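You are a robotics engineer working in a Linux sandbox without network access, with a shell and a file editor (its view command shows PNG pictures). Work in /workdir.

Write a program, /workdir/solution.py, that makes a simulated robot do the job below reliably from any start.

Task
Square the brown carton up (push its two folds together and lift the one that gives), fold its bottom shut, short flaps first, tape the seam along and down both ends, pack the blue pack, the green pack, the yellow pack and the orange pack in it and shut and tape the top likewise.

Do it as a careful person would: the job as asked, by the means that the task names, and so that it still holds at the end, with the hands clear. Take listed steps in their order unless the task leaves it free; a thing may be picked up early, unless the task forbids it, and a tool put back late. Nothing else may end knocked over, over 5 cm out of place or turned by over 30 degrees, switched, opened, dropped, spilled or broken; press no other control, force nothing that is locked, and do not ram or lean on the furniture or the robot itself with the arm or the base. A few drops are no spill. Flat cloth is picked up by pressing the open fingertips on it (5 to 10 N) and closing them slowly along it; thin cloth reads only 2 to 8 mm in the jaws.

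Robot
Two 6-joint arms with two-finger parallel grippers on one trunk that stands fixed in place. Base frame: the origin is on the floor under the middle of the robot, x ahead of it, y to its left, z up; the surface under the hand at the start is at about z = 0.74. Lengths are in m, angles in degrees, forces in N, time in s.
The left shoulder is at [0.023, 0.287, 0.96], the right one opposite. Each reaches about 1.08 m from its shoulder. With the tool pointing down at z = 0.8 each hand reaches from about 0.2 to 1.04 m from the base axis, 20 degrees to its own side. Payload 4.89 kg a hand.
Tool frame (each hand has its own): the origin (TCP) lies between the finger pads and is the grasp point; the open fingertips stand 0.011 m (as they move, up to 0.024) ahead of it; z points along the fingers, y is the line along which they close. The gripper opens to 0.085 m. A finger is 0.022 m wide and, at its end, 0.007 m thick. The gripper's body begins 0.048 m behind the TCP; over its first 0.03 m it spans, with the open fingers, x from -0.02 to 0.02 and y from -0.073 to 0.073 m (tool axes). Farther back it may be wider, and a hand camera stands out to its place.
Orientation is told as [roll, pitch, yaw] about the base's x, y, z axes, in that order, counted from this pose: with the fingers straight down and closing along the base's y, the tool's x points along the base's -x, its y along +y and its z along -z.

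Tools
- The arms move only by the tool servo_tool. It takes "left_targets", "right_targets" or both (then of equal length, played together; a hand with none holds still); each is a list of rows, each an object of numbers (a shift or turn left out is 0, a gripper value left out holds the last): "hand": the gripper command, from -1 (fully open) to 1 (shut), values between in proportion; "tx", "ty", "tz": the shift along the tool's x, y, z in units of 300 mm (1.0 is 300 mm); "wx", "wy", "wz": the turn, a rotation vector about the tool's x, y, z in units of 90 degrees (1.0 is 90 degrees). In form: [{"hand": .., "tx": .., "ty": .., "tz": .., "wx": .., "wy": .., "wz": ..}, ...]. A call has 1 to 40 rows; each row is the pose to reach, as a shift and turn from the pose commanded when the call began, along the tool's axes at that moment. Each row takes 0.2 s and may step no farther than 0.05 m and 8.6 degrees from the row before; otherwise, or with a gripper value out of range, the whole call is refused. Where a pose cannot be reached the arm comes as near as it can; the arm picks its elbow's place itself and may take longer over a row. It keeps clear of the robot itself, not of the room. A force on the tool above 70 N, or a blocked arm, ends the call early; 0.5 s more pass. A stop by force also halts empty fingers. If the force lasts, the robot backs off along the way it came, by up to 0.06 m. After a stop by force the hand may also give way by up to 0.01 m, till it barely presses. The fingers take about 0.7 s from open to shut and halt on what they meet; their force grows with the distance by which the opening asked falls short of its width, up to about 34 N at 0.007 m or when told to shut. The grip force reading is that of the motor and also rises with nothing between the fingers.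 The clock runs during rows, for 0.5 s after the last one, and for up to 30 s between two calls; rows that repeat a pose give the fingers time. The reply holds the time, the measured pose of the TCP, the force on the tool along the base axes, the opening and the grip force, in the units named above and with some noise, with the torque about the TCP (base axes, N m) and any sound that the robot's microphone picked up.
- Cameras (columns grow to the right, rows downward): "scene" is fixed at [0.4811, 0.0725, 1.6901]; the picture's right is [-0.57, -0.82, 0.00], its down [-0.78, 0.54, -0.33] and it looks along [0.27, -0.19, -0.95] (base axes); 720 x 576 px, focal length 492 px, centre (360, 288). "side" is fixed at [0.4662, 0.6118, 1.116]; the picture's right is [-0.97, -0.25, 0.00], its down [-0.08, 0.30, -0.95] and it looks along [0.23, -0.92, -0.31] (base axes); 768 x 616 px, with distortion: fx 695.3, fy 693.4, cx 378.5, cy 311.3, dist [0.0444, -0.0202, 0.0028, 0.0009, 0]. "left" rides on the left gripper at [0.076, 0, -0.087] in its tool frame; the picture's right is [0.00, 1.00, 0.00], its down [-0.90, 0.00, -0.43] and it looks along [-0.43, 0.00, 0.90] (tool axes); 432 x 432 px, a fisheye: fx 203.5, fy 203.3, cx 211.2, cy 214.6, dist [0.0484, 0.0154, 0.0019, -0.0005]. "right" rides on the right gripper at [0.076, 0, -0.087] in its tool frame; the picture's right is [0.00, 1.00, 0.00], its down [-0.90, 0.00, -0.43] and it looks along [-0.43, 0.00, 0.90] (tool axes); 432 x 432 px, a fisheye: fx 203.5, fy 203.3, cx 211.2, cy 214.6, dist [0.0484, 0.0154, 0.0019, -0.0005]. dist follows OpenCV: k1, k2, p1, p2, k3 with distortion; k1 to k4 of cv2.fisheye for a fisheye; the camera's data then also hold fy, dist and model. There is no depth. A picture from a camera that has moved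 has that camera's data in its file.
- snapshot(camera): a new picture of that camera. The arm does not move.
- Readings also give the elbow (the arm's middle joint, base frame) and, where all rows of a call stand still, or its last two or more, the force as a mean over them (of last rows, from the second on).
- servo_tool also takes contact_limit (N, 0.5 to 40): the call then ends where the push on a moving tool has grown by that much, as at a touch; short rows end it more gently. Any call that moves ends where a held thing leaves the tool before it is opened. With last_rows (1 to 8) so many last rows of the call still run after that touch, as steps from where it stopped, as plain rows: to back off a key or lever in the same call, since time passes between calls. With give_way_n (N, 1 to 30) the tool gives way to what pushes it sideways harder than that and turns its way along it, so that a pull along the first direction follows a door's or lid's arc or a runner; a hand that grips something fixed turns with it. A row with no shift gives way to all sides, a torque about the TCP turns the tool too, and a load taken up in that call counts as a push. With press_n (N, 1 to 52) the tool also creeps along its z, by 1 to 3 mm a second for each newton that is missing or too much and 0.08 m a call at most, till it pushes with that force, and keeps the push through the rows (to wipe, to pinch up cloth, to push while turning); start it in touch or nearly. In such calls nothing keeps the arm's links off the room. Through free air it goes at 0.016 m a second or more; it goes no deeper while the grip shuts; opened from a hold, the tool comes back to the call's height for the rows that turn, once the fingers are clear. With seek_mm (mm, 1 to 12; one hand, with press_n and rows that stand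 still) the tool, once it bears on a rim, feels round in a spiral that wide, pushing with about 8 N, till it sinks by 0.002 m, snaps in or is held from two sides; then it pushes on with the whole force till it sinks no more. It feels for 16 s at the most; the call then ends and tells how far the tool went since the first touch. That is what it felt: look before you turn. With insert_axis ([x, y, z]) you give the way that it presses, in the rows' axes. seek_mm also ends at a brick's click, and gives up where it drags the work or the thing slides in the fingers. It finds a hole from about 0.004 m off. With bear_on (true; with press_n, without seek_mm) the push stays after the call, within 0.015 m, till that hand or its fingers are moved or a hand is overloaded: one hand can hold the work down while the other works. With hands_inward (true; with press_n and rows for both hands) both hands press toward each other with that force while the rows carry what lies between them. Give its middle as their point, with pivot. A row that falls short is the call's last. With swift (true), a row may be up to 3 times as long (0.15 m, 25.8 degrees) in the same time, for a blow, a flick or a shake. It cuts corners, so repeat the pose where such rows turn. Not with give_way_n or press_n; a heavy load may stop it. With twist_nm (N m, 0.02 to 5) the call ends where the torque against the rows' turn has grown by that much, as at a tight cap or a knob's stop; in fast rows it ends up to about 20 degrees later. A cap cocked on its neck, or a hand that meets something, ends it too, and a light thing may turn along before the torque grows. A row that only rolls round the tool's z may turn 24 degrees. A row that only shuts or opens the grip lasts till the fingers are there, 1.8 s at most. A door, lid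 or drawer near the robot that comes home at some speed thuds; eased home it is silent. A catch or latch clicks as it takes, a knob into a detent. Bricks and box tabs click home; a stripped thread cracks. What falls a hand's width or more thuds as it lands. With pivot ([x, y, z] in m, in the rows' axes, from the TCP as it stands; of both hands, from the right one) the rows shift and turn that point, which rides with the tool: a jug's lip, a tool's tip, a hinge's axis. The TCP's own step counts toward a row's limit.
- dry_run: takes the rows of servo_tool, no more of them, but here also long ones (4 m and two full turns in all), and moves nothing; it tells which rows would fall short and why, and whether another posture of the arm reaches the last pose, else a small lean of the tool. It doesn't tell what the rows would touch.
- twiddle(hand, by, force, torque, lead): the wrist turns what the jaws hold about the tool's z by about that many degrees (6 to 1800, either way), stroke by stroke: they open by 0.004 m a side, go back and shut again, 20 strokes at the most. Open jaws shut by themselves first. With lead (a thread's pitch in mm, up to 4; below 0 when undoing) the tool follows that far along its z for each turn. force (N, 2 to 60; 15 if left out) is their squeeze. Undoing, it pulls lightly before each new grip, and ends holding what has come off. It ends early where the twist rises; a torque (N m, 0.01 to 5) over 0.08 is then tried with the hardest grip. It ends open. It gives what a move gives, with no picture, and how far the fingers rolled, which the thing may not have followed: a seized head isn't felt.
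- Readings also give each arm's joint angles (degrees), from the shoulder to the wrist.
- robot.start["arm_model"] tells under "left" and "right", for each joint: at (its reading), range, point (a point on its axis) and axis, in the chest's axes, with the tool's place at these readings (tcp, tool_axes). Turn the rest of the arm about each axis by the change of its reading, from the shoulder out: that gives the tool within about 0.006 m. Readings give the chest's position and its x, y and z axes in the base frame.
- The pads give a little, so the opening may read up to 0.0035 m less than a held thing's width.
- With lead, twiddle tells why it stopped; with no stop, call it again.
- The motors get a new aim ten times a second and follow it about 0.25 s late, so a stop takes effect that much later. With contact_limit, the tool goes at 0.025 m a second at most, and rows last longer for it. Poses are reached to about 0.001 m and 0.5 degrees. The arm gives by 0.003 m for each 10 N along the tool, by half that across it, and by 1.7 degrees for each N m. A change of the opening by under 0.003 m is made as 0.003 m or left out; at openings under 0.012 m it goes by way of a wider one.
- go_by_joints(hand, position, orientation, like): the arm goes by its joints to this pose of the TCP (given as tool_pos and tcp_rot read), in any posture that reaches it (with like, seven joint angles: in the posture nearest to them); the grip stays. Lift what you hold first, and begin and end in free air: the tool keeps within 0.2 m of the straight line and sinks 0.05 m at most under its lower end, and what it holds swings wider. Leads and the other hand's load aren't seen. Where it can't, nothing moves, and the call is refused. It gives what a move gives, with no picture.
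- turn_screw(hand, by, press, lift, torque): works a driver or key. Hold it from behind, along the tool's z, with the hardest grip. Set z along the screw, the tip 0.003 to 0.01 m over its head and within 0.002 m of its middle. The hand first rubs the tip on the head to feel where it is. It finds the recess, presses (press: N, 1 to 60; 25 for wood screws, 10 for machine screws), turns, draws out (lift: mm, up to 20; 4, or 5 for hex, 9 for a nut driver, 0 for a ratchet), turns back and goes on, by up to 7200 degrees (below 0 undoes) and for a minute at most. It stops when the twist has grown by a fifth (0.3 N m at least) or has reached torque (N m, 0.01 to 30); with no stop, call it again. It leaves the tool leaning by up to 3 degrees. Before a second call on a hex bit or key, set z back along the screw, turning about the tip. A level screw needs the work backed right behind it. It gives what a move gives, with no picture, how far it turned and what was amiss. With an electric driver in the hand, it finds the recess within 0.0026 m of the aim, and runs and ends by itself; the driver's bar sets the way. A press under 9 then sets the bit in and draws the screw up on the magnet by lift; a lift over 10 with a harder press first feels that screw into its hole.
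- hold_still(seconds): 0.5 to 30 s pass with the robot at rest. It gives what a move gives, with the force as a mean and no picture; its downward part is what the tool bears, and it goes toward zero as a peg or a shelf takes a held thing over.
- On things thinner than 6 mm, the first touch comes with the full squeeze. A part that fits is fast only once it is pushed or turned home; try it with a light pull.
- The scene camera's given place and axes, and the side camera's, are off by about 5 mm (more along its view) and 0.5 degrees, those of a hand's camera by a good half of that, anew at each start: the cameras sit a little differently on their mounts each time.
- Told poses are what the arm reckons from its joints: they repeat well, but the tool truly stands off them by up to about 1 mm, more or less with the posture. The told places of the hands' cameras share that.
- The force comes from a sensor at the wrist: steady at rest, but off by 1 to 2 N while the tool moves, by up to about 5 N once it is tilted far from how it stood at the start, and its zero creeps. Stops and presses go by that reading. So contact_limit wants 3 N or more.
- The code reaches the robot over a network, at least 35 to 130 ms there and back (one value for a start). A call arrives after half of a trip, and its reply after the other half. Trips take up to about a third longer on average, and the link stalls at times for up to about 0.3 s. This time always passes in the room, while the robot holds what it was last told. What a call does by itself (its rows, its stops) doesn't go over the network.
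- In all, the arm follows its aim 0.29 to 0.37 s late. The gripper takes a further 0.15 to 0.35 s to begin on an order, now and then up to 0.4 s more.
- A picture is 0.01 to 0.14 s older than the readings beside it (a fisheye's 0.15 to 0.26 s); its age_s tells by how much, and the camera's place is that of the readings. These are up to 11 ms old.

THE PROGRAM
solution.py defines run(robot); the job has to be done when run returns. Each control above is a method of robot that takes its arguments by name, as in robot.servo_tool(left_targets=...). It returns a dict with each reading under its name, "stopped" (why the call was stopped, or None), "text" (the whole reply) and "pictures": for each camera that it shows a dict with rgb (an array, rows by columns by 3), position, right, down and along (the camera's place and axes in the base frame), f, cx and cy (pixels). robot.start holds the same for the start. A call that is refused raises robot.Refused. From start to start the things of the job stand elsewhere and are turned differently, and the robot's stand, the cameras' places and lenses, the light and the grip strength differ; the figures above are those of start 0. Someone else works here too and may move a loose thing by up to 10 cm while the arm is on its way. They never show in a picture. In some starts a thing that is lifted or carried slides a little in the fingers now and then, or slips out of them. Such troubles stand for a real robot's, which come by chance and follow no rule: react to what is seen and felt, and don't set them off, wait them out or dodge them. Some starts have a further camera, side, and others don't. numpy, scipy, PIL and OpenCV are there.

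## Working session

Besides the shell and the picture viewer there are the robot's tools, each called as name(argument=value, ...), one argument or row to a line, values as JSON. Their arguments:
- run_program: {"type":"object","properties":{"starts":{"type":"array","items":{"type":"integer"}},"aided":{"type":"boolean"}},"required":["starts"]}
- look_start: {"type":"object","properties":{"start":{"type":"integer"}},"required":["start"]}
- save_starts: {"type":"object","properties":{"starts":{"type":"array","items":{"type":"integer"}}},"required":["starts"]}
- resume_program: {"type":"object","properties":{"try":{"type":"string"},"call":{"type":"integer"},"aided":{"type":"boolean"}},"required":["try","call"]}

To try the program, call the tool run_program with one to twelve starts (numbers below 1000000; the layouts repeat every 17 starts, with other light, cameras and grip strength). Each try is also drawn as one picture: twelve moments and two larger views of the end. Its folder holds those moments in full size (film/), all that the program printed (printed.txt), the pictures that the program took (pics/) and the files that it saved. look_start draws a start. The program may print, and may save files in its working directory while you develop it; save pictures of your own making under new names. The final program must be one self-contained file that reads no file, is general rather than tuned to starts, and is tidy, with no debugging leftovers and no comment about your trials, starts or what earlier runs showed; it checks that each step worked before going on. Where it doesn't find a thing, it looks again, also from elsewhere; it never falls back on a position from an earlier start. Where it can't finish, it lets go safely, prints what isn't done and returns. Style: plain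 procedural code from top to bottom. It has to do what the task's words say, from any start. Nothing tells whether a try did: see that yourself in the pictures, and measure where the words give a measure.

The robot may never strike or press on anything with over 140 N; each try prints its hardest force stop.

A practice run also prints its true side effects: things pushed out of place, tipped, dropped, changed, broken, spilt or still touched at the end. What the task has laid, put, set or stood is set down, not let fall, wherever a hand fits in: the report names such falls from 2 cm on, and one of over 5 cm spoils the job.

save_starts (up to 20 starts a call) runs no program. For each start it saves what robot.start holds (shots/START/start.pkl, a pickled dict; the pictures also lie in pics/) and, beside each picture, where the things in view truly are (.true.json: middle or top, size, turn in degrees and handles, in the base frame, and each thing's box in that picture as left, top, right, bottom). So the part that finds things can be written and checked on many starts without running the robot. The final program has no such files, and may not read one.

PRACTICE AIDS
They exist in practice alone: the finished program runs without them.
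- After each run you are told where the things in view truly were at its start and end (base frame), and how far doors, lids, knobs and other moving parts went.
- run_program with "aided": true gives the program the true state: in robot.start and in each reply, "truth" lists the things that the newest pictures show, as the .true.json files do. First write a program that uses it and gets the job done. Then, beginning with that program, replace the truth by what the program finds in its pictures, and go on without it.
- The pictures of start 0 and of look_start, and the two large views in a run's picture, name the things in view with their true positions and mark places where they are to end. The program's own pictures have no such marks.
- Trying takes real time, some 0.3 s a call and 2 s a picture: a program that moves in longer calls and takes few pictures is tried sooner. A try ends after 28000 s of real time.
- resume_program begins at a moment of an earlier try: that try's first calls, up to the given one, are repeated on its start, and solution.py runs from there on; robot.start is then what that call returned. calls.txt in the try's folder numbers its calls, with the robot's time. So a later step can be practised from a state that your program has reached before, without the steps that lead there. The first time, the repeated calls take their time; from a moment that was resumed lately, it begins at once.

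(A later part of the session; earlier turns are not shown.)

```bash
cd /workdir && sed -n 420,860p solution.py
```

```text
        points = grid(np.arange(0.62, 0.95, 0.01), np.arange(-0.52, 0.0, 0.01), [BENCH]).reshape(-1, 3)
        layers = [cv2.blur(layer, (5, 5)) for layer in (*cv2.split(tint), light)]
        seen = np.column_stack([sample(picture, layer, points) for layer in layers])
        lit = seen[seen[:, 2] > np.nanpercentile(seen[:, 2], 80) - 0.5, :2]
        warmest = lit[np.argsort(lit.sum(axis=1))][int(0.7 * len(lit)):int(0.9 * len(lit))]
        link["board"][camera] = np.median(warmest, axis=0)
    tint -= link["board"][camera]
    nearest = np.argmin([np.linalg.norm(tint - np.float32(known), axis=2) for _, *known in TINTS], axis=0)
    dark = light < np.log(20)
    return {**picture, "light": light, "white": logs.min(axis=2), "warmth": np.where(dark, -0.3, tint.sum(axis=2)),
            "tint": np.where(dark, 0, nearest)}


def coloured(picture, *names):
    return np.float32([name in names for name, *_ in TINTS])[picture["tint"]]


def find_mount(picture, hand):
    """How far a hand's camera sits off its told place (tool axes), from the dark outline of the open finger pads."""
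    opening, half = reading(hand, "finger_gap"), FINGER_WIDTH / 2
    corners = np.array([[half, FINGER_THICKNESS, 0], [half, 0, 0], [-half, 0, 0], [-half, 0, -0.025]])
    points = np.linspace(corners[:-1], corners[1:], 12)[1:-1] + [0, opening / 2, fingertips(opening)]
    normals = np.cross(points - HAND_CAMERA, np.diff(corners, axis=0))
    normals /= np.linalg.norm(normals, axis=2, keepdims=True)
    points, normals = (np.concatenate([part, part * [1, -1, 1]], axis=1) for part in (points, normals))
    grey, best = picture["rgb"].mean(axis=2), np.zeros(3)
    grey = np.minimum(grey, np.percentile(grey, 65))
    for step, count in ((0.002, 10), (0.001, 4), (0.0005, 4), (0.00025, 4)):
        offsets = best + grid(*[np.arange(-count, count + 1) * step] * 3).reshape(-1, 1, 1, 3)
        outside, inside = (sample(picture, grey, place(tool_pose(hand), points + aside * normals - offsets))
                           for aside in np.array([1, -1]) * max(step, 0.0007))
        edges = ((outside - inside) / (outside + 40)).mean(axis=1)
        best = offsets[np.argmax(np.log1p(np.maximum(edges, 0) / 0.05).sum(axis=1)), 0, 0]
    return best


def mount_offset(hand):
    return np.median(link["mounts"][hand] or [np.zeros(3)], axis=0)


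def on_mount(picture, hand):
    """The picture of a hand's camera with the place where that camera really sits, as its first few pictures show."""
    if len(link["mounts"][hand]) < 5 and reading(hand, "finger_gap") > 0.06:
        link["mounts"][hand].append(find_mount(picture, hand))
    return {**picture, "position": picture["position"] + tool_pose(hand)[:3, :3] @ mount_offset(hand)}


def snapshot(camera):
    picture = link["robot"].snapshot(camera=camera)["pictures"][camera]
    return with_tints(on_mount(picture, camera) if camera in HANDS else picture, camera)


def look_at(hand, point, distance, aside=0.0):
    """A picture of a point by the hand's camera, from as nearly above it as the arm reaches."""
    outward = turn(UP, aside) @ unit((point - shoulder(hand)) * [1, 1, 0])
    for lean in range(0, 70, 10):
        target = tool_with(HAND_CAMERA + distance * np.array([-0.1, 0, 1]), point,
                           tool_axes(blend(-UP, outward, lean), -outward))
        if reaches(hand, target):
            break
    shift, angle = gap_between(link["aim"][hand], target)
    if shift > 0.03 or angle > 12:
        travel(**{hand: target})
    return snapshot(hand)


def search(what, hand, point, distance, find):
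    """Looks at the point, then from elsewhere, till find gives a frame; then looks again from above that."""
    for offset in ((0, 0, 0), (0, 0.12, 0.05), None, (0, -0.12, 0.05), (-0.12, 0, 0.05), (0.06, 0, 0.08)):
        if offset is None:
            park(hand)
        frame = find(snapshot("scene") if offset is None else look_at(hand, point + offset, distance))
        if frame is not None and (offset != (0, 0, 0) or np.linalg.norm((frame[:3, 3] - point)[:2]) > 0.05):
            closer = find(look_at(hand, frame[:3, 3], distance))
            frame = frame if closer is None else closer
        if frame is not None:
            return frame
    raise Trouble(f"the {what} is not to be seen")


# ---------------------------------------------------------------- outlines

def outline_scores(picture, layers, block, places, width, rate):
    """For each place (x, y, heading) of a block, the mean rating of the layers' steps across its outline.

    A block is a matrix whose columns lead from its middle to three of its faces, and the height of that middle.
    """
    eye = np.asarray(picture["position"])
    spans = Rotation.from_rotvec(np.radians(places[:, 2:]) * UP).as_matrix() @ block[0]
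    centres = np.column_stack([places[:, :2], np.full(len(places), BENCH + block[1])])
    eye_in_block = np.linalg.solve(spans, (eye - centres)[..., None])[..., 0]
    which, edge = np.nonzero((eye_in_block[:, None] * BLOCK_EDGES > 1).sum(axis=2) == 1)
    outward, halves = (np.einsum("nij,nj->ni", spans[which], part[edge]) for part in (BLOCK_EDGES, BLOCK_EDGES == 0))
    sight = centres[which] + outward - eye
    normals = np.cross(halves, sight / np.linalg.norm(sight, axis=1, keepdims=True))
    lengths = np.linalg.norm(normals, axis=1) + 1e-9
    normals *= (np.sign((normals * outward).sum(axis=1)) * width / lengths)[:, None]
    points = (eye + sight)[:, None] + halves[:, None] * np.linspace(-0.9, 0.9, 9 if len(places) > 3000 else 36)[:, None]
    inside, outside = points - normals[:, None], points + normals[:, None]
    steps = np.array([sample(picture, layer, inside) - sample(picture, layer, outside) for layer in layers])
    ratings = rate(np.nan_to_num(steps))
    return np.bincount(which, ratings * lengths, len(places)) / (np.bincount(which, lengths, len(places)) + 1e-9)


def mean_step(steps):
    return np.clip(steps, -1, 1).mean(axis=(0, 2))


def sharpness(steps):
    """Rates a step of either sign that runs along each third of an edge."""
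    thirds = steps.reshape(*steps.shape[:2], 3, -1).mean(axis=3)
    return np.log1p(np.linalg.norm(thirds, axis=0) / 0.05).mean(axis=1)


def fit_block(picture, layers, block, guess, reach, swing, widths, rate=mean_step):
    """Searches round the guess, coarse to fine, for the level pose in which a block's outline fits; with its score."""
    steps = np.array([1, 1, np.degrees(1 / np.linalg.norm(block[0][:2].sum(axis=1)))]) * widths[0]
    counts = np.ceil(np.array([reach, reach, swing]) / steps)
    places = [*guess[:2, 3], heading_of(guess)] + grid(*[np.arange(-n, n + 1) for n in counts]).reshape(-1, 3) * steps
    top = np.array([*guess[:2, 3], BENCH + block[1] + block[0][2, 2]])
    pixel = np.linalg.norm(top - picture["position"]) / picture["f"]
    for width in np.maximum(widths, 1.2 * pixel):
        blurred = [cv2.GaussianBlur(layer.astype(np.float32), (0, 0), 0.4 * width / pixel) for layer in layers]
        scores = outline_scores(picture, blurred, block, places, width, rate)
        scores -= 0.04 * np.linalg.norm(places[:, :2] - guess[:2, 3], axis=1) / reach
        best = places[np.argsort(-scores)[:20]]
        steps /= 2
        places = (best[:, None] + grid(*[(-1, 0, 1)] * 3).reshape(-1, 3) * steps).reshape(-1, 3)
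        places = np.unique(places.round(6), axis=0)
    return scores.max(), level_pose(*best[0], block[1])


def patches(mask, least):
    """The convex outlines (pixels) of the mask's patches with at least this many pixels."""
    mask = cv2.morphologyEx(mask.astype(np.uint8), cv2.MORPH_CLOSE, np.ones((3, 3), np.uint8))
    hulls = [cv2.convexHull(line) for line in cv2.findContours(mask, cv2.RETR_EXTERNAL, cv2.CHAIN_APPROX_NONE)[0]]
    return [hull for hull in hulls if cv2.contourArea(hull) >= least]


def centre_and_area(picture, hull, height):
    moments = cv2.moments(at_height(picture, hull, height)[:, None, :2].astype(np.float32) * 1000)
    area = max(moments["m00"], 1e-9)
    return np.array([moments["m10"] / area / 1000, moments["m01"] / area / 1000, BENCH + height]), area / 1e6


# ---------------------------------------------------------------- finding the carton

def find_edge(picture):
    """The x of the bench's front edge, where the wood begins; or None."""
    xs = np.arange(0.35, 0.85, 0.002)
    warmth = sample(picture, picture["warmth"], grid(xs, np.arange(-0.8, 0.1, 0.01), [BENCH]))
    rises = ((warmth[6:] > -0.28) & (warmth[:-6] <= -0.28)).mean(axis=(1, 2))
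    return xs[3:-3][rises > 0.8 * rises.max()].max() - 0.004 if rises.max() > 0.2 else None


def carton_block(state):
    """The block that the carton fills in this state; of an open carton, only the rim."""
    length, width, tall = HALF_LENGTH, HALF_WIDTH + BOARD / 2, HALF_HEIGHT + FLAP
    if state in ("standing", "upright"):
        return np.diag([length - 0.001, width, 0.0001]), CENTRE_HEIGHT[state] + tall
    half = {"flat": (FLAT_LENGTH / 2 - 0.001, tall, FLAT_THICKNESS / 2), "half open": (length, tall, 0.042),
            "tube": (length, tall, width), "bottom up": (length, width, tall - FLAP / 2),
            "on its side": (length, tall - FLAP / 2, width), "closed": (length, width, HALF_HEIGHT + BOARD)}[state]
    spans = np.diag(half)
    spans[0, 2] = SLANT.get(state, 0.0)
    return spans, half[2]


def find_carton(picture, state, guess, reach, swing):
    """The score and the frame of the carton: its board is a little warmer than the wood, and its inside is dark."""
    block = carton_block(state)
    middle = pose([-0.009 * (state == "half open"), -FLAP / 2 * (state == "on its side"), 0], np.eye(3))
    if state in ("standing", "upright"):
        layer = -picture["light"] / 0.4
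    else:
        layer = np.clip((picture["warmth"] + 0.09) / 0.07, 0, 1)
    score, rough = fit_block(picture, [layer], block, guess @ middle, reach, swing, [0.014, 0.012, 0.012, 0.012])
    frame = fit_block(picture, [3 * picture["warmth"], picture["light"]], block, rough, 0.006, 1.5,
                      [0.003] * 3, sharpness)[1]
    frame[2, 3] = BENCH + CENTRE_HEIGHT[state]
    return score, frame @ np.linalg.inv(middle)


def slots_shown(picture, flat):
    """How much shows of the two dark slots between the flat carton's upper flaps."""
    vs = np.linspace(HALF_HEIGHT + 0.01, HALF_HEIGHT + FLAP - 0.01, 10)
    points = grid(SLOT + np.linspace(-0.016, 0.016, 33), np.r_[-vs, vs], [FLAT_THICKNESS])
    light = sample(picture, picture["light"], place(flat, points))
    return np.mean(np.median(light, axis=0) - light[6:-6].min(axis=0) > 0.2)


def tape_shown(picture, box, start, end):
    """How much of the line between two points of the carton is taped."""
    points = np.linspace(start, end, 20)[:, None] + np.outer([-0.05, 0.05, -0.01, 0.01], [0, 1, 0])
    warmth = sample(picture, picture["warmth"], place(box, points))
    return np.mean(warmth[:, 2:].min(axis=1) - warmth[:, :2].max(axis=1) > 0.2)


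def see_carton(*states, reach=0.11, swing=30):
    """The carton's frame. Notes in which of the states it is; the first is the one expected."""
    def find(picture):
        fits = []
        for state in states:
            score, frame = find_carton(picture, state, world["carton"], reach, swing)
            if score < 0.35 or (state == "flat" and not world["folds lifted"] and slots_shown(picture, frame) < 0.6):
                continue
            if state == "bottom up":
                score += 0.5 * tape_shown(picture, frame, *SEAM) - 0.25
            fits.append((score + 0.05 * (state == states[0]), state, frame))
        if not fits:
            return None
        _, world["state"], world["carton"] = max(fits, key=lambda fit: fit[0])
        return world["carton"]

    middle = np.array([*world["carton"][:2, 3], BENCH + max(CENTRE_HEIGHT[state] for state in states)])
    return search("carton", "right", middle, 0.38, find)


def check_tape(box):
    """Looks from each end for the tape down that end and along the seam."""
    for hand, end in (("right", SEAM[1]), ("left", SEAM[0])):
        picture = look_at(hand, place(box, [2.4 * end[0], 0, 0]), 0.3, aside=50)
        corner = np.array([np.sign(end[0]) * (HALF_LENGTH + BOARD / 2), 0, HALF_HEIGHT])
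        lines = (end * [0, 0, 1], end), (corner - UP * 0.008, corner - UP * 0.03)
        park(hand)
        if min(tape_shown(picture, box, *line) for line in lines) < 0.7:
            raise Trouble("the tape is not along the seam and down both ends")


# ---------------------------------------------------------------- finding the tape gun

def find_gun(picture):
    """The gun's frame from its red hub, ringed by tape, and its red handle; or None."""
    hulls = patches(coloured(picture, "red"), 60)
    arm = HANDLE_END + [HANDLE_SIZE[0] / 2, 0, 0] - HUB
    for hull in hulls:
        hub, area = centre_and_area(picture, hull, 2 * GUN_HEIGHT)
        ring = hub + np.array([toward(angle) for angle in range(0, 360, 10)]) * (HUB_RADIUS + ROLL_RADIUS) / 2
        taped = np.mean(sample(picture, coloured(picture, "tape", "orange"), ring) > 0.5)
        if not 0.7 < area / (np.pi * HUB_RADIUS ** 2) < 1.25 or taped < 0.6:
            continue
        for other in hulls:
            handle, area = centre_and_area(picture, other, GUN_HEIGHT + 0.005)
            offset = (handle - hub)[:2]
            if abs(np.linalg.norm(offset) - np.linalg.norm(arm)) < 0.015 and 0.8 < area / HANDLE_SIZE[:2].prod() < 2.2:
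                heading = np.degrees(np.arctan2(offset[1], offset[0]) - np.arctan2(arm[1], arm[0]))
                return level_pose(*hub[:2], heading, GUN_HEIGHT) @ pose(-HUB, np.eye(3))
    return None


def find_tipped_gun(picture):
    """A frame at the hub of a gun that stands on its edge, from its handle and the tape in line with that; or None."""
    for hull in patches(coloured(picture, "red"), 60):
        outline = at_height(picture, hull, GUN_HEIGHT)[:, :2].astype(np.float32)
        middle, sides, angle = cv2.minAreaRect(outline)
        if not (0.1 < max(sides) < 0.17 and 0.02 < min(sides) < 0.06):
            continue
        for heading in angle + 90 * (sides[1] > sides[0]) + np.array([0, 180]):
            hub = level_pose(*middle, heading, ROLL_RADIUS) @ pose([0.12, 0, 0], turn([1, 0, 0], 90))
            top = place(hub, grid(np.linspace(-0.02, 0.02, 5), [0.04], np.linspace(-0.015, 0.015, 5)))
            if np.mean(sample(picture, coloured(picture, "tape", "orange"), top) > 0.5) > 0.5:
                return hub
    return None


def see_gun():
    def find(picture):
        frame = find_gun(picture)
        return find_tipped_gun(picture) if frame is None and world["gun home"] is not None else frame

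    world["gun"] = search("tape gun", "right", world["gun"][:3, 3], 0.3, find)
    return world["gun"]


def roll_shown(tipped, side):
    """How much of the roll and the hub of a gun on its edge shows from one side; the side plate hides them."""
    picture = look_at("right", place(tipped, [-0.15, 0, side * 0.18]), 0.3)
    face = place(tipped, grid(np.linspace(-0.03, 0.03, 13), np.linspace(-0.035, 0.02, 12), [side * GUN_HEIGHT]))
    return np.mean(sample(picture, picture["warmth"], face) > 0.2)


def handle_sights(picture):
    """The directions in which the free end of the gun's handle and its root, next to the roll, are seen; or None."""
    def lead(middle, axes, width, *tints):
        beyond = grid(np.linspace(1.4, 4.5, 20), np.linspace(-width, width, 30)) @ axes
        ahead, behind = (picture["position"] + rays(picture, middle + way * beyond) for way in (1, -1))
        shares = [np.mean(sample(picture, coloured(picture, *tints), points) > 0.5) for points in (ahead, behind)]
        return np.sign(shares[0] - shares[1]) * (max(shares) > 0.01)

    boxes = [cv2.minAreaRect(hull) for hull in patches(coloured(picture, "red"), 150)]
    for middle, sides, angle in sorted(boxes, key=lambda box: min(box[1]) - max(box[1])):
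        axes = turn(UP, angle + 90 * (sides[1] > sides[0]))[:2, :2].T * (max(sides) - min(sides) / 2) / 2
        way = lead(middle, axes, 3, "red") or lead(middle, axes, 0.1, "tape", "orange")
        if max(sides) > 1.6 * min(sides) and way:
            return rays(picture, middle + np.outer([-way, way], axes[0]))
    return None


def plate_shown(picture, root, along):
    """How much of the gun beyond the root of its handle is covered by the grey side plate."""
    frame = pose([*root[:2], BENCH + 2 * GUN_HEIGHT], tool_axes(UP, along))
    points = place(frame, grid(np.linspace(0.02, 0.08, 10), np.linspace(-0.03, 0.03, 10), [0]))
    return np.mean(sample(picture, coloured(picture, "grey"), points) > 0.5)


def see_fallen_handle():
    """The middle of the gun's handle, the direction from there to the roll, and whether it is upside down; or None."""
    views = []
    for back, aside in ((0.35, 0.11), (0.35, -0.09), (0.12, -0.05), (0.12, 0.13), (0.35, 0.25), (0.3, 0.01)):
        picture = look_at("right", np.array([world["edge"] + back, world["gun home"][1, 3] + aside, BENCH]), 0.35)
        eye, sights = np.asarray(picture["position"]), handle_sights(picture)
        if sights is None:
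            continue
        for other_eye, other_sights in views:
            fits = [np.linalg.lstsq(np.column_stack([sight, -other]), other_eye - eye, rcond=None)
                    for sight, other in zip(sights, other_sights)]
            end, root = (eye + sight * fit[0][0] for sight, fit in zip(sights, fits))
            meet = max(fit[1].sum() for fit in fits) < 0.015 ** 2 and -0.015 < root[2] - BENCH < 0.13
            if meet and 0.06 < np.linalg.norm(root - end) < 0.14:
                return (end + root) / 2, unit(root - end), plate_shown(picture, root, root - end) > 0.35
        views.append((eye, sights))
    return None


def gun_hold():
    """The pose of the tool in the gun's frame, as the handle is taken."""
    return tool_with([0, 0, 0.004], GUN_GRIP, tool_axes(blend(-UP, toward(0), GUN_LEAN), toward(180)))


def see_handle():
    """How the end of the held handle, close before the camera, is off its place: x, y, z (mm) and tilt."""
    picture, mount = snapshot("right"), gun_hold()[:3, :3]
    along = blend(mount[:, 2], -mount[:, 0], CAMERA_TILT)
    picture.update(right=mount[:, 1], down=np.cross(along, mount[:, 1]), along=along)
    hulls = patches(coloured(picture, "red"), 3000)
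    if not hulls:
        raise Trouble("the tape gun's handle is not in the hand")
    outline = cv2.polylines(np.zeros(picture["light"].shape, np.uint8), [max(hulls, key=cv2.contourArea)], True, 1)
    pixels = np.argwhere(outline[2:-2, 2:-2])[::5, ::-1] + 2
    eye = place(gun_hold(), HAND_CAMERA + mount_offset("right"))
    sights = eye + rays(picture, pixels)[:, None] * np.arange(0.01, 0.09, 0.0005)[:, None]

    def misses(off):
        handle = pose(HANDLE_END + off[:3] / 1000, turn([0, 1, 0], off[3]))
        from_middle = place(np.linalg.inv(handle), sights) - HANDLE_SIZE * [0.5, 0, 0]
        beyond = abs(from_middle) - HANDLE_SIZE / 2 + HANDLE_ROUNDING
        gaps = np.linalg.norm(np.maximum(beyond, 0), axis=2) + np.minimum(beyond.max(axis=2), 0) - HANDLE_ROUNDING
        return gaps.min(axis=1) * 1000

    return optimize.least_squares(misses, np.zeros(4), loss="soft_l1", f_scale=0.2).x


def see_gun_hold():
    """The pose of the tool in the held gun's frame, and whether the gun has only swung between the pads."""
    # At the grasp, the bench and the pads leave the handle free only along its length.
    along, _, across, tilt = see_handle() - world["held"]["handle"] * [0, 1, 1, 1]
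    swing = np.degrees(np.arctan2(across, 1000 * (GUN_GRIP[0] - HANDLE_END[0]) - along))
    firm = -4 < swing < 5.5 and abs(tilt - swing) < 7
    end, axes = HANDLE_END + np.array([along, 0, across]) / 1000, turn([0, 1, 0], swing if firm else tilt)
    return np.linalg.inv(tool_with(HANDLE_END, end, axes)) @ gun_hold(), firm


# ---------------------------------------------------------------- finding the packs

def in_work_area(point):
    """Whether a point is on the free front part of the bench, which is narrower behind the tape gun."""
    return 0 < point[0] - world["edge"] < (0.48 if point[1] > world["gun"][1, 3] + 0.2 else 0.3)


def in_carton(point):
    return clearance(world["carton"], np.array([HALF_LENGTH, HALF_WIDTH, 1]), [*point, 0]) == 0


def pile_at(point):
    """The height over the bench at which a pack comes to rest here."""
    if world["state"] != "upright" or not in_carton(point):
        return 0.0
    return max([2 * BOARD] + [frame[2, 3] + size[2] / 2 - BENCH for frame, size in world["packed"].values()
                              if clearance(frame, np.array([size[0] / 2, size[1] / 2, 1]), [*point, 0.025]) < 0])


def filled(picture, hull):
    return cv2.fillConvexPoly(np.zeros(picture["light"].shape, np.float32), hull, 1)


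def labels(picture, name):
    """The outlines of the white patches that have more of this pack's colour round them than of any other's."""
    grey = cv2.morphologyEx(coloured(picture, "grey").astype(np.uint8), cv2.MORPH_OPEN, np.ones((3, 3), np.uint8))
    count, parts, stats, _ = cv2.connectedComponentsWithStats(grey, connectivity=4)
    colours = {other: coloured(picture, other) for other in PACKS}
    for part in [part for part in range(1, count) if stats[part, cv2.CC_STAT_AREA] > 60]:
        white = picture["white"] * (parts == part)
        hull = cv2.convexHull(np.argwhere(white > white.max() - 0.25)[:, ::-1])
        inside = filled(picture, hull)
        ring = cv2.dilate(inside, np.ones((9, 9), np.uint8)) > inside
        counts = {other: colour[ring].sum() for other, colour in colours.items()}
        if counts[name] == max(counts.values()) > 0.06 * ring.sum() and grey[inside > 0].mean() > 0.85:
            yield hull


def find_pack(picture, name):
    """The score, the frame and the size of a pack as it lies: by its label if that is up, else by its colour."""
    length, width, height = PACKS[name]
    colour = coloured(picture, name)
    shapes = [(hull, PACKS[name], [LABEL * length, LABEL * width, 0.0001]) for hull in labels(picture, name)]
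    for hull in patches(colour, 60):
        if colour[filled(picture, hull) > 0].mean() > 0.8:
            shapes += [(hull, size, size) for size in (PACKS[name], (length, height, width), (width, height, length))]
    fits = [(0.0, None, None)]
    for hull, size, shown in shapes:
        floor = pile_at(centre_and_area(picture, hull, size[2])[0])
        block = np.diag(shown) / 2, floor + size[2] - shown[2] / 2
        centre, area = centre_and_area(picture, hull, block[1])
        from_above = unit(picture["position"] - centre)[2] > 0.6
        if from_above and in_work_area(centre) and 0.6 < area / (shown[0] * shown[1]) < 3.5:
            score, frame = fit_block(picture, [filled(picture, hull)], block, level_pose(*centre[:2], 0), 0.01, 90,
                                     [0.005] + [0.004] * 4)
            frame[2, 3] = BENCH + floor + size[2] / 2
            fits.append((score, frame, size))
    return max(fits, key=lambda fit: fit[0])


def note_packs(picture, wanted):
    """Notes the packs that the picture shows well and that are not packed yet. Returns the wanted one's frame."""
    found = None
    for name in [name for name in PACKS if name not in world["packed"]]:
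        score, frame, size = find_pack(picture, name)
        if score > (0.7 if name == wanted else 0.8):
            world["packs"][name] = frame, size
            found = frame if name == wanted else found
    return found


def see_pack(name):
    """The frame and the size of a pack, on the bench or in the carton."""
    point = world["packs"][name][0][:3, 3] if name in world["packs"] else np.array([world["edge"] + 0.17, 0.06, BENCH])
    hand = "right" if point[1] < -0.15 or in_carton(point) else "left"
    search(f"{name} pack", hand, point, 0.36, lambda picture: note_packs(picture, name))
    park(hand)
    return world["packs"][name]
```

```bash
cd /workdir && python3 -c "
import cv2
a=cv2.imread('/tmp/a.png'); cv2.imwrite('/tmp/a1.png',a[:1560]); cv2.imwrite('/tmp/a2.png',a[1560:])"
```

```text
(no output)
```

View /tmp/a1.png

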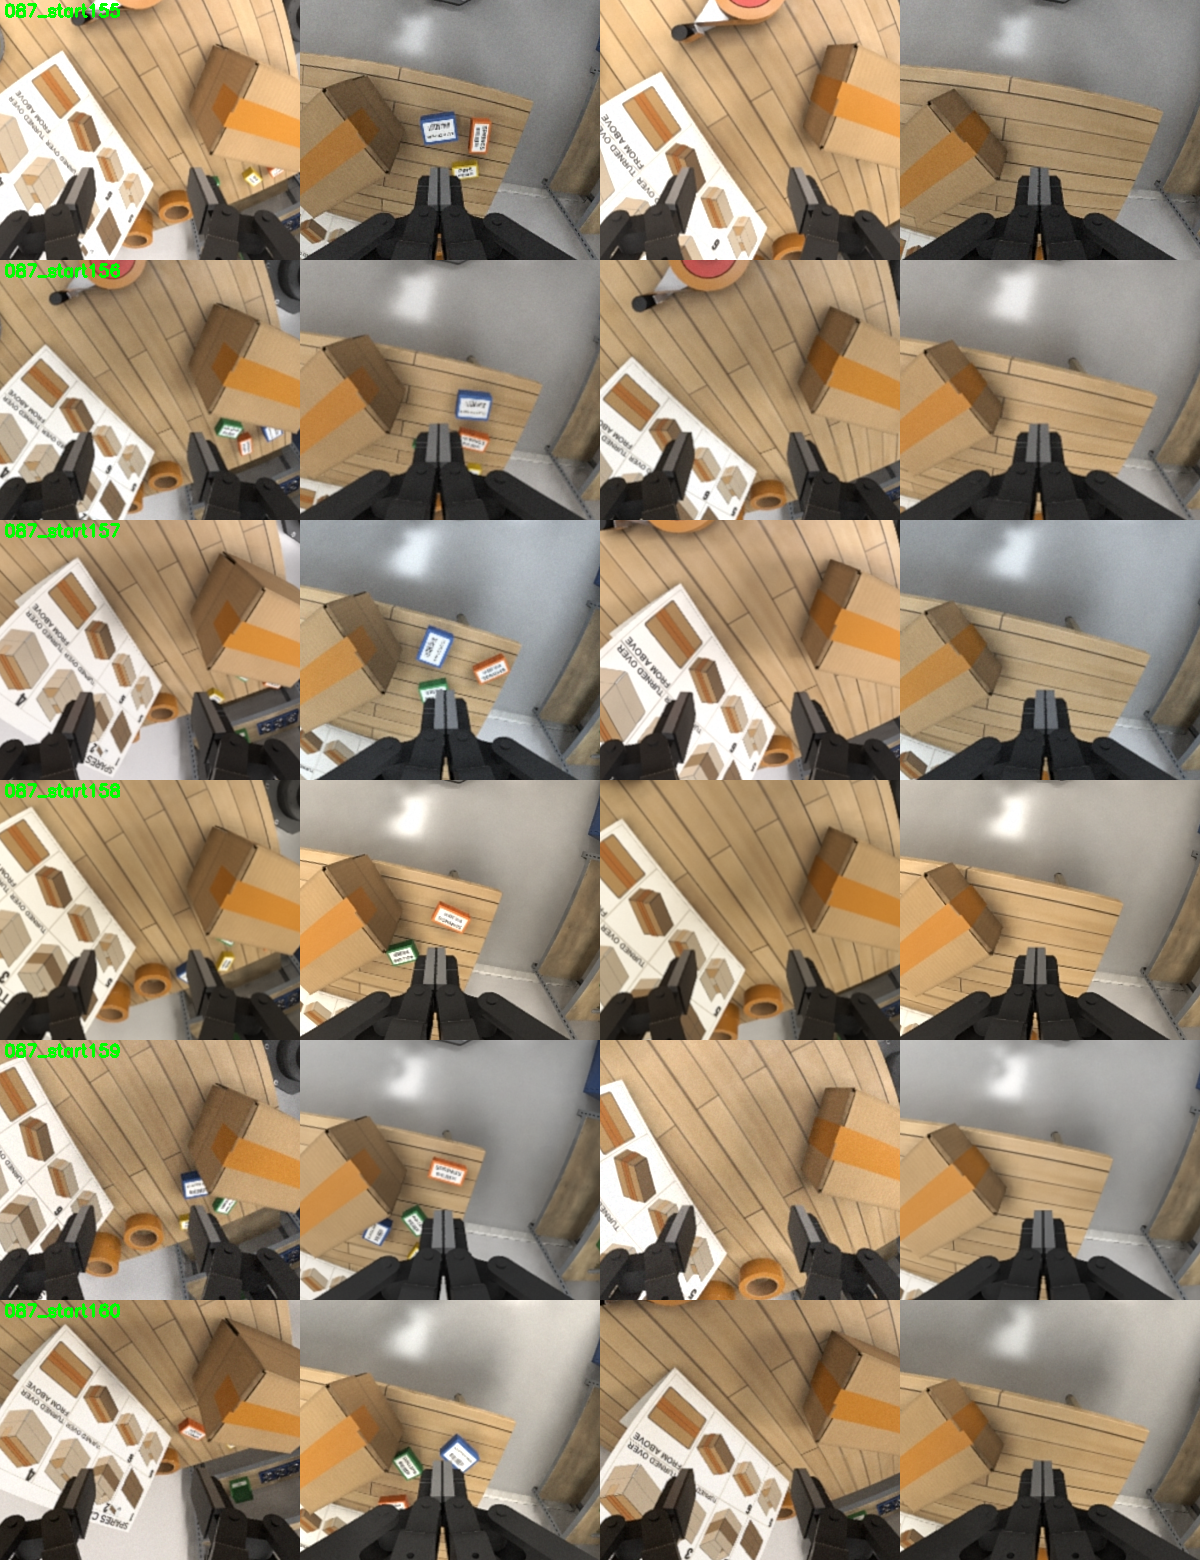

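View /tmp/a2.png

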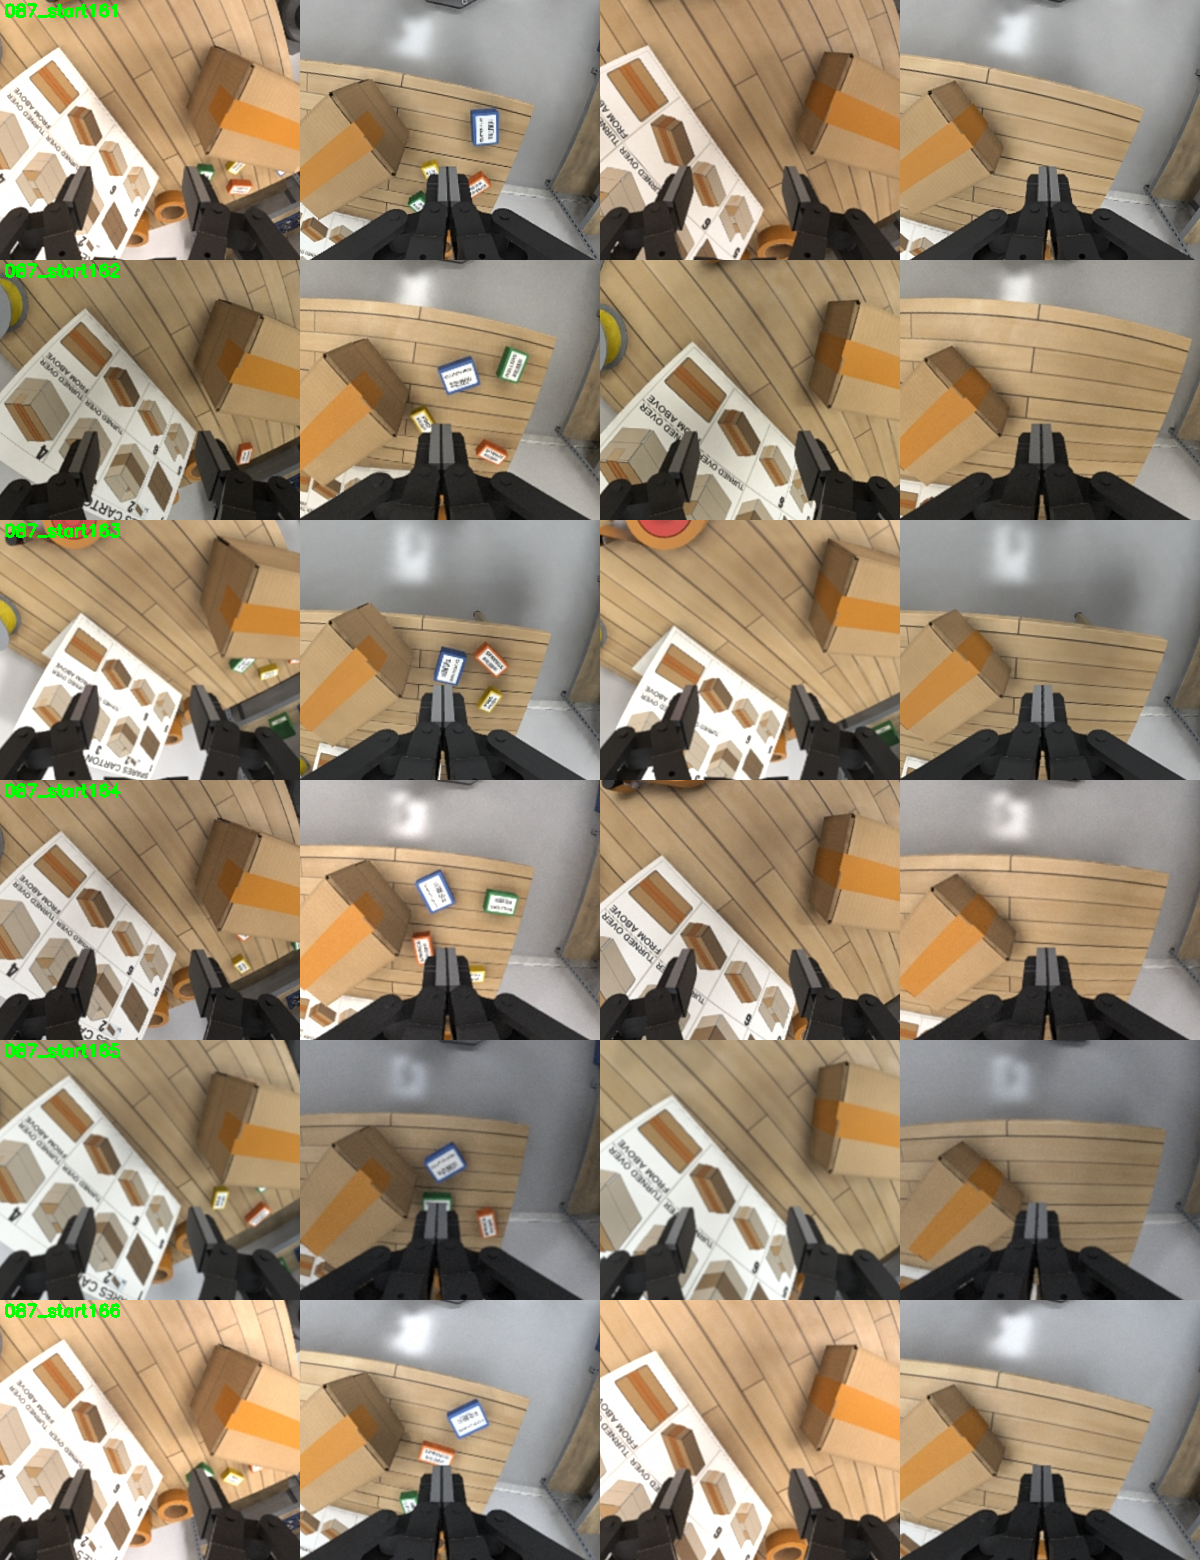

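```bash
cd /workdir && sed -n 860,1270p solution.py
```

```text
def survey():
    """Finds the bench's edge, the flat carton, the tape gun and the packs."""
    for y in (-0.33, -0.45, -0.2):
        edge = find_edge(look_at("right", np.array([0.74, y, BENCH]), 0.42))
        if edge is not None:
            break
    else:
        raise Trouble("the bench's edge is not to be seen")
    world.update(edge=edge, carton=level_pose(edge + 0.17, -0.27, -90))
    flat = see_carton("flat", reach=0.2, swing=60)
    world["gun"] = level_pose(edge + 0.2, flat[1, 3] - 0.3, 0, GUN_HEIGHT)
    see_gun()
    park("right")
    for name in PACKS:
        if name not in world["packs"]:
            see_pack(name)
    world["left"] = max(frame[1, 3] for frame, _ in world["packs"].values()) + 0.02


# ---------------------------------------------------------------- room on the bench

def pack_balls(but=None):
    return [[*frame[:3, 3], np.hypot(*size[:2]) / 2] for name, (frame, size) in world["packs"].items() if name != but]


def gun_balls():
    parts = [(HUB, ROLL_RADIUS), (ROLLER, 0.02), (HANDLE_END, 0.015), (GUN_GRIP + [-0.03, 0, 0], 0.02)]
    return [[*place(world["gun"], point), radius] for point, radius in parts]


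def lying_depth():
    """The x of a lying carton: at the bench's front, so that wrists below the bench's top have room."""
    return max(world["edge"] + 0.065, 0.6)


def opening_place(flat):
    """Where to slide the flat carton to have room for a hand at each fold; None if it lies well enough."""
    balls = pack_balls() + gun_balls()
    half = np.array([FLAT_LENGTH / 2, HALF_HEIGHT + FLAP, 0.1])
    x = lying_depth()

    def merit(goal):
        way = min(clearance(between(flat, goal, share), half, balls) for share in (0.2, 0.4, 0.6, 0.8, 1.0))
        folds = clearance(goal, np.array([FLAT_LENGTH / 2 + 0.035, 0.04, 0.1]), balls)
        return (min(way, 0.015) + min(folds, 0.03) - 0.4 * abs(goal[0, 3] - x) - 0.03 * abs(goal[1, 3] + 0.17)
                - 0.0004 * abs(heading_of(goal) + 90))

    best = max((level_pose(x, y, heading) for y in np.arange(-0.5, 0.0, 0.01) for heading in (-100, -90, -80)),
               key=merit)
    return None if merit(flat) > merit(best) - 0.009 else best


def standing_place(state, heading):
    """Where the carton is set down: as near the robot's middle as the packs leave room for it and the hands."""
    x = lying_depth() if state in ("tube", "on its side") else max(world["edge"] + 0.115, 0.71)
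    half = np.array([0.175, 0.125, 0.2] if state == "on its side" else [0.115, 0.085, 0.2])
    room = 0.045 if state == "upright" else 0.015
    wanted = -0.1 if world["packs"] else world["carton"][1, 3]

    def merit(goal):
        return (min(clearance(goal, half, pack_balls()), room) + min(clearance(goal, half, gun_balls()), 0.05)
                - 0.1 * abs(goal[1, 3] - wanted) - 2 * max(0, -0.31 - goal[1, 3]) * (state != "on its side"))

    return max((level_pose(x, y, heading, CENTRE_HEIGHT[state]) for y in np.arange(-0.45, 0.0, 0.005)), key=merit)


# ---------------------------------------------------------------- squaring the carton up

def slide_flat(flat, goal):
    """Slides and turns the flat carton on the bench, under a fingertip of each hand."""
    spots = {"left": [-0.13, -0.015, FLAT_THICKNESS], "right": [0.09, -0.015, FLAT_THICKNESS]}
    leans = {"left": toward(-35) * 0.7, "right": toward(10) * 0.4}

    def fingers_on(frame, above):
        return {hand: touching(place(frame, spots[hand]) + UP * above, UP,
                               tool_axes(leans[hand] - UP, -leans[hand]), SHUT) for hand in HANDS}

    grip(left=SHUT, right=SHUT)
    come_down(0.92, **fingers_on(flat, 0.012))
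    tare(*HANDS)
    move(step=0.004, **fingers_on(flat, 0.0))
    depths = {hand: bear(hand, 8) for hand in HANDS}
    # The fingertips creep on the board, so they go a little farther than the carton has to.
    way = [fingers_on(between(flat, goal, share), 0.0) for share in np.linspace(0, 1.1, 9)[1:]]
    move(step=0.01, **{hand: [shifted(step[hand], -UP * depths[hand]) for step in way] for hand in HANDS})
    rise(0.92, *HANDS)


def push_folds(flat):
    """Pushes the two folds together, lifts the right one, and bends it past square against its spring."""
    u, v = flat[:3, 0], flat[:3, 1]
    hinge, wall, opening = np.array([0.03, 0.003]), 0.149, 0.05

    def drift(angle):
        return u * 0.06 * np.clip((angle - 50) / 35, 0, 1)

    def left(beyond, angle=0.0, height=0.001):
        axes = tool_axes(blend(blend(-UP, v, 20), u, np.clip((angle - 50) * 0.6, 0, 20)), -u)
        height += FINGER_WIDTH / 2 * abs(axes[2, 0]) + FINGER_THICKNESS * abs(axes[2, 1])
        return touching(place(flat, [-FLAT_LENGTH / 2 - beyond, 0, height]) + drift(angle), -u, axes, SHUT)

    def right(along, height, angle=0.0):
        axes = tool_axes(blend(-UP, u, np.interp(angle, [10, 86, 96, 120, 140], [0, 42, 55, 55, 45])), u)
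        pad = [-FINGER_WIDTH / 2, 0, fingertips(opening) - 0.008]
        return tool_with(pad, place(flat, [along, 0, height]) + drift(angle), axes)

    def on_arc(angle, press):
        fold = hinge + wall * toward(angle)[:2]
        share = np.clip((angle - 70) / 15, 0, 1)
        outward = unit(unit(fold + [FLAT_LENGTH / 2, -hinge[1]]) * (1 - share) + np.array([0.2, 1]) * share)
        return right(*(fold - outward * press), angle)

    grip(left=SHUT, right=opening)
    come_down(0.92, left=left(0.012, height=0.03), right=right(FLAT_LENGTH / 2 + 0.012, 0.04))
    tare(*HANDS)
    move(step=0.008, left=left(0.012), right=right(FLAT_LENGTH / 2 + 0.012, 0.009))
    if max(push_on(hand, UP) for hand in HANDS) > 12:
        raise Trouble("a finger has come down on the carton")
    move(step=0.003, left=left(-0.005), right=right(FLAT_LENGTH / 2 - 0.014, 0.009))
    world["folds lifted"] = True
    arc = ((10, 0.011), (20, 0.011), (35, 0.004), (50, 0.004), (60, 0), (70, 0), (80, 0), (86, 0), (86, 0.005))
    move(step=0.01, left=[left(-0.003, angle) for angle, _ in arc], right=[on_arc(*point) for point in arc])
    # Bearing down on the fold keeps the carton from sliding, while the left hand eases off and up to the stop.
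    move(step=0.002, left=left(0.006, 86), right=on_arc(86, 0.006))
    move(left=[shifted(link["aim"]["left"], UP * up - u * back) for up, back in ((0.05, 0.04), (0.22, 0.22))])
    move(step=0.008, right=[on_arc(*point) for point in ((90, 0.007), (96, 0.008), (104, 0.008), (115, 0.008),
                                                         (130, 0.005), (141, 0.003))])
    bent = push_on("right", UP) > 9
    move(step=0.01, right=[on_arc(angle, -0.003) for angle in (130, 115, 100, 90)])
    move(step=0.02, right=shifted(link["aim"]["right"], UP * 0.03))
    rise(1.02, "right")
    if not bent:
        raise Trouble("the carton has not bent past square")
    return shifted(flat, drift(90) - u * 0.07 + UP * CENTRE_HEIGHT["tube"])


def square_up():
    """Slides the flat carton to where the hands have room, and opens it into a tube."""
    states = ("half open", "flat", "tube") if world["folds lifted"] else ("flat",)
    flat = see_carton(*states, reach=0.18)
    if world["state"] == "tube":
        return
    for _ in range(3):
        goal = opening_place(flat)
        if goal is None:
            break
        slide_flat(flat, goal)
        world["carton"] = goal
        flat = see_carton(*states[:2])
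    world.update(carton=push_folds(flat), state="tube")


# ---------------------------------------------------------------- turning the carton over

def squeezing(box, pitch, beyond):
    """Both hands at the carton's end walls, pitched about the seam; at pitch 0 they point down."""
    poses = {}
    for hand, side in zip(HANDS, (-1, 1)):
        outward = side * box[:3, 0]
        axes = tool_axes(blend(blend(-UP, -box[:3, 1], pitch), -outward, 30), outward)
        wall = box[:3, 3] + outward * (HALF_LENGTH + BOARD / 2 + beyond)
        poses[hand] = tool_with([-FINGER_WIDTH / 2, 0, fingertips(0.06)], wall, axes)
    return poses


def over_ends(box, pitch):
    """Both hands in free air, on their way to or from the carton's end walls."""
    return {hand: raised(hand, target, box[2, 3] + 0.19) for hand, target in squeezing(box, pitch, 0.045).items()}


def carrying(box, goal, pitch, roll):
    """The paths of the two hands that carry the squeezed carton to the goal, rolling it away from the robot."""
    start = squeezing(box, pitch, -0.004)
    low, high = box[2, 3] - BENCH, goal[2, 3] - BENCH
    paths = {hand: [] for hand in HANDS}
    for share in np.linspace(0, 1, 13):
        frame = between(box, goal, share)
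        frame[2, 3] = BENCH + 0.012 + blend(low, high, roll * share)
        motion = frame @ pose([0, 0, 0], turn([1, 0, 0], -roll * share)) @ np.linalg.inv(box)
        for hand in HANDS:
            paths[hand].append(motion @ start[hand])
    return paths


def pitch_for(box, goal, roll):
    """A pitch of the hands with which both arms can carry the carton to the goal, or None."""
    for pitch in (-70, -62, -78, -85) if roll else (-35, -25, -45, -15, -55):
        first, last = squeezing(box, pitch, 0.025), squeezing(goal, pitch + roll, 0.025)
        paths = carrying(box, goal, pitch, roll)
        if (all(reaches(hand, first[hand], *paths[hand][::3], last[hand]) for hand in HANDS)
                and all(reaches(hand, over_ends(box, pitch)[hand], first[hand]) for hand in HANDS)
                and all(reaches(hand, last[hand], over_ends(goal, pitch + roll)[hand]) for hand in HANDS)):
            return pitch
    return None


def carry(box, goal, roll):
    """Squeezes the end walls, which also squares the carton, and moves it to the goal."""
    pitch = pitch_for(box, goal, roll)
    if pitch is None:
        raise Trouble("the carton is out of reach")
    grip(left=0.06, right=0.06)
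    travel(**over_ends(box, pitch))
    if move(step=0.005, touch=12, **squeezing(box, pitch, 0.022)):
        raise Trouble("a hand has come down on the carton")
    tare(*HANDS)
    move(step=0.005, **squeezing(box, pitch, -0.004))
    if push_on("right", box[:3, 0]) - push_on("left", box[:3, 0]) < 8:
        raise Trouble("the carton is not between the hands")
    move(step=0.02, **carrying(box, goal, pitch, roll))
    move(step=0.005, **{hand: [squeezing(goal, pitch + roll, beyond)[hand] for beyond in (-0.004, 0.022)]
                        for hand in HANDS})
    move(**over_ends(goal, pitch + roll))
    world["carton"] = goal


def roll_over(before, after):
    """Rolls the carton a quarter turn about its seam."""
    box = see_carton(before, after)
    headings = (-90, -80, -70) if after == "on its side" else (WORK_HEADING, -60, -75, -90)
    for _ in range(3):
        if world["state"] == after:
            return
        goals = [standing_place(after, heading) for heading in headings if abs(heading_of(box) + 90) < 18]
        goal = next((goal for goal in goals if pitch_for(box, goal, 90) is not None), None)
        if goal is None:
            carry(box, standing_place(before, -85), 0)
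            box = see_carton(before)
        else:
            carry(box, goal, 90)
            box = see_carton(after, before)
    if world["state"] != after:
        raise Trouble("the carton has not rolled over")


def set_for_work(state):
    """Brings the carton to the place and heading at which it is folded and taped."""
    for _ in range(3):
        box, goal = see_carton(state), standing_place(state, WORK_HEADING)
        distance, angle = gap_between(box, goal)
        if distance < 0.025 and angle < 7:
            return box
        carry(box, goal, 0)
    raise Trouble("the carton does not stay in its place")


# ---------------------------------------------------------------- folding

def on_flap(hinge, inward, angle, out, axes, opening, finger=0):
    """The tool pose that has a fingertip on the outer face of a flap, this far out from its hinge."""
    normal = blend(-inward, UP, angle)
    return touching(hinge + out * blend(UP, inward, angle) + normal * BOARD / 2, normal, axes, opening, finger)


def fold_short_flaps(box):
    """Folds both short flaps at once; the open right hand is left holding the two down."""
    along, across = box[:3, 0], box[:3, 1]
    upright = tool_axes(-UP, -across)

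    def far(angle):
        hinge = place(box, [HALF_LENGTH, -0.03, SHORT_HINGE])
        return on_flap(hinge, -along, angle, 0.06, upright, OPEN, np.sign(upright[:, 1] @ along))

    def near(angle):
        hinge, out = place(box, [-HALF_LENGTH, -0.03, SHORT_HINGE]), np.interp(angle, [10, 80], [0.058, 0.028])
        return on_flap(hinge, along, angle, out, tool_axes(along * 0.8 - UP, -along), SHUT)

    grip(left=SHUT, right=OPEN)
    come_down(box[2, 3] + 0.19, left=near(-20), right=far(-20))
    tare(*HANDS)
    move(step=0.008, left=[near(angle) for angle in (0, 15, 30, 50, 70, 90, 97)],
         right=[far(angle) for angle in (0, 15, 30, 42, 52, 62, 75, 85, 96)])
    if not 1.5 < push_on("right", UP) < 30:
        raise Trouble("the short flaps are not down")
    move(left=[shifted(near(97), UP * up - along * back) for up, back in ((0.03, 0.03), (0.12, 0.05))])


def fold_long_flap(hand, box, side, leans):
    """Folds one long flap with the shut fingers, pushing through the carton's middle, and bears on it."""
    along, inward = box[:3, 0], -side * box[:3, 1]
    hinge = place(box, [0, side * HALF_WIDTH, HALF_HEIGHT])

    def sweep(lean):
        axes = tool_axes(along * lean + inward * 0.42 - UP, -along if hand == "left" else -inward)
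        path = [on_flap(hinge, inward, angle, np.interp(angle, [0, 90], [0.064, 0.053]), axes, SHUT)
                for angle in (-20, 0, 15, 30, 45, 60, 75, 90)]
        return [shifted(path[0], UP * 0.035)] + path

    path = sweep(least_lean(hand, sweep, leans))
    grip(**{hand: SHUT})
    if gap_between(link["aim"][hand], path[0])[0] > 0.3:
        travel(**{hand: raised(hand, path[0], box[2, 3] + 0.19)})
    move(**{hand: path[:2]})
    tare(hand)
    if move(step=0.008, touch=25, **{hand: path[2:]}):
        raise Trouble("a long flap jams")
    bear(hand, 13)


def fold_flaps(box):
    """Folds the short flaps, then the long ones; the left hand is left holding both long ones down."""
    along, across = box[:3, 0], box[:3, 1]
    holding = not world["short flaps in"]
    if holding:
        fold_short_flaps(box)
    fold_long_flap("left", box, 1, (0.6, 0.8, 1.0, 1.2, 1.4))
    world["short flaps in"] = True
    if holding:
        box = shifted(box, -across * 0.006)
        move(step=0.02, right=[shifted(link["aim"]["right"], by) for by in (UP * 0.02, UP * 0.1 - across * 0.02)])
    fold_long_flap("right", box, -1, (-0.15,))

    opening, axes = 0.05, tool_axes(along * 0.7 - UP, -along)

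    def astride(angle):
        out = np.interp(angle, [30, 90], [0.06, HALF_WIDTH - (opening + FINGER_THICKNESS) / 2])
        hinge = place(box, [-0.085, HALF_WIDTH, HALF_HEIGHT])
        return on_flap(hinge, -across, angle, out, axes, opening, np.sign(axes[:, 1] @ across))

    move(step=0.015, left=[shifted(link["aim"]["left"], UP * up + across * out)
                           for up, out in ((0.02, 0.005), (0.045, 0.03))])
    grip(left=opening)
    move(left=astride(20))
    tare("left")
    move(step=0.008, left=[astride(angle) for angle in (45, 60, 75, 90)])
    bear("left", 10)
    rise(box[2, 3] + 0.19, "right")
    bear("left", 18)
    tips = place(tool_pose("left"), [0, 0, fingertips(opening)])
    if abs(tips[2] - box[2, 3] - HALF_HEIGHT - 0.008) > 0.012:
        raise Trouble("the long flaps are not flat")
    world["carton"] = box


# ---------------------------------------------------------------- taping

def close_on_handle(grasp, width):
    """Brings the fingers to the gun's handle and shuts them; opens them again if it is not between them."""
    grip(right=0.065)
    come_down(1.0, right=shifted(grasp, UP * 0.06))
    if move(step=0.005, touch=8, right=grasp):
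        return False
    grip(right=SHUT)
    if grips("right", width):
        return True
    grip(right=0.065)
    return False


def lay_gun_flat(tipped):
    """Takes a gun that stands on its edge by the handle, and tilts it till it settles on its side plate."""
    side = max((1, -1), key=lambda side: roll_shown(tipped, side))
    along, handle = tipped[:3, 0], place(tipped, [-0.12, 0.031 - ROLL_RADIUS, 0])
    grasp = pose(handle, tool_axes(blend(-UP, along, 15), -along))
    tilted = pose(handle + UP * 0.012, turn(along, -45 * side) @ grasp[:3, :3])
    if not close_on_handle(grasp, HANDLE_SIZE[2]):
        return
    move(step=0.004, swing=3, right=[shifted(grasp, UP * 0.012), tilted])
    grip(right=0.06)
    move(step=0.008, right=shifted(tilted, -tilted[:3, 2] * 0.08))


def roll_onto_edge(upright):
    """Rolls an upside-down gun, which the hand holds from above, onto the edge of its roll."""
    def path(swing):
        first = pose(upright[:3, 3] + UP * 0.02, turn(UP, swing) @ upright[:3, :3])
        last = pose(first[:3, 3] + UP * 0.025, turn(first[:3, 0], -75) @ first[:3, :3])
        return [first, last, shifted(last, -last[:3, 2] * 0.08)]

    move(step=0.005, swing=4, right=path(least_lean("right", path, range(0, -70, -10)))[:2])


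def fetch_gun():
    """Drags a fallen gun back by its handle if it lies far from its place, and onto its edge if it is upside down."""
    goal = world["gun home"] @ pose(HANDLE_END + [0.055, 0, 0.003], tool_axes(-UP, toward(180)))
    middle, along, upside_down = see_fallen_handle() or (goal[:3, 3], None, False)
    if np.linalg.norm(middle - goal[:3, 3]) < 0.12 and not upside_down:
        return
    outward = unit((middle - shoulder("right")) * [1, 1, 0])

    def path(slant):
        grasp = pose(middle, tool_axes(blend(-UP, outward, slant[0]), turn(UP, slant[1]) @ -along))
        drawn, over = shifted(grasp, UP * 0.02 - outward * 0.1), shifted(goal, UP * 0.05)
        return [shifted(grasp, -grasp[:3, 2] * 0.1), grasp, drawn, between(drawn, over, 0.5), over]

    slants = [(lean, twist) for twist in (0, 12, -12, 24, -24) for lean in range(5, 55, 10)]
    hover, grasp, *way = path(least_lean("right", path, slants))
    grip(right=0.06)
    come_down(1.0, right=hover)
    move(step=0.005, touch=5, right=grasp)
    grip(right=SHUT)
    if reading("right", "finger_gap") > 0.012:
        move(step=0.01, swing=3, right=way)
        if upside_down:
            roll_onto_edge(goal)
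        else:
            move(step=0.004, touch=10, right=goal)
        world["gun"] = world["gun home"]
    grip(right=0.055)
    move(step=0.01, right=shifted(link["aim"]["right"], -link["aim"]["right"][:3, 2] * 0.08))
    rise(1.0, "right")


def lift_gun(grasp):
    """Lifts the gun and tells whether it sits well in the fingers. Notes where it belongs."""
    if not close_on_handle(grasp, HANDLE_SIZE[1]):
        return False
    handle = see_handle()
    if np.any(abs(handle[:3]) > [16, 10, 10]):
```

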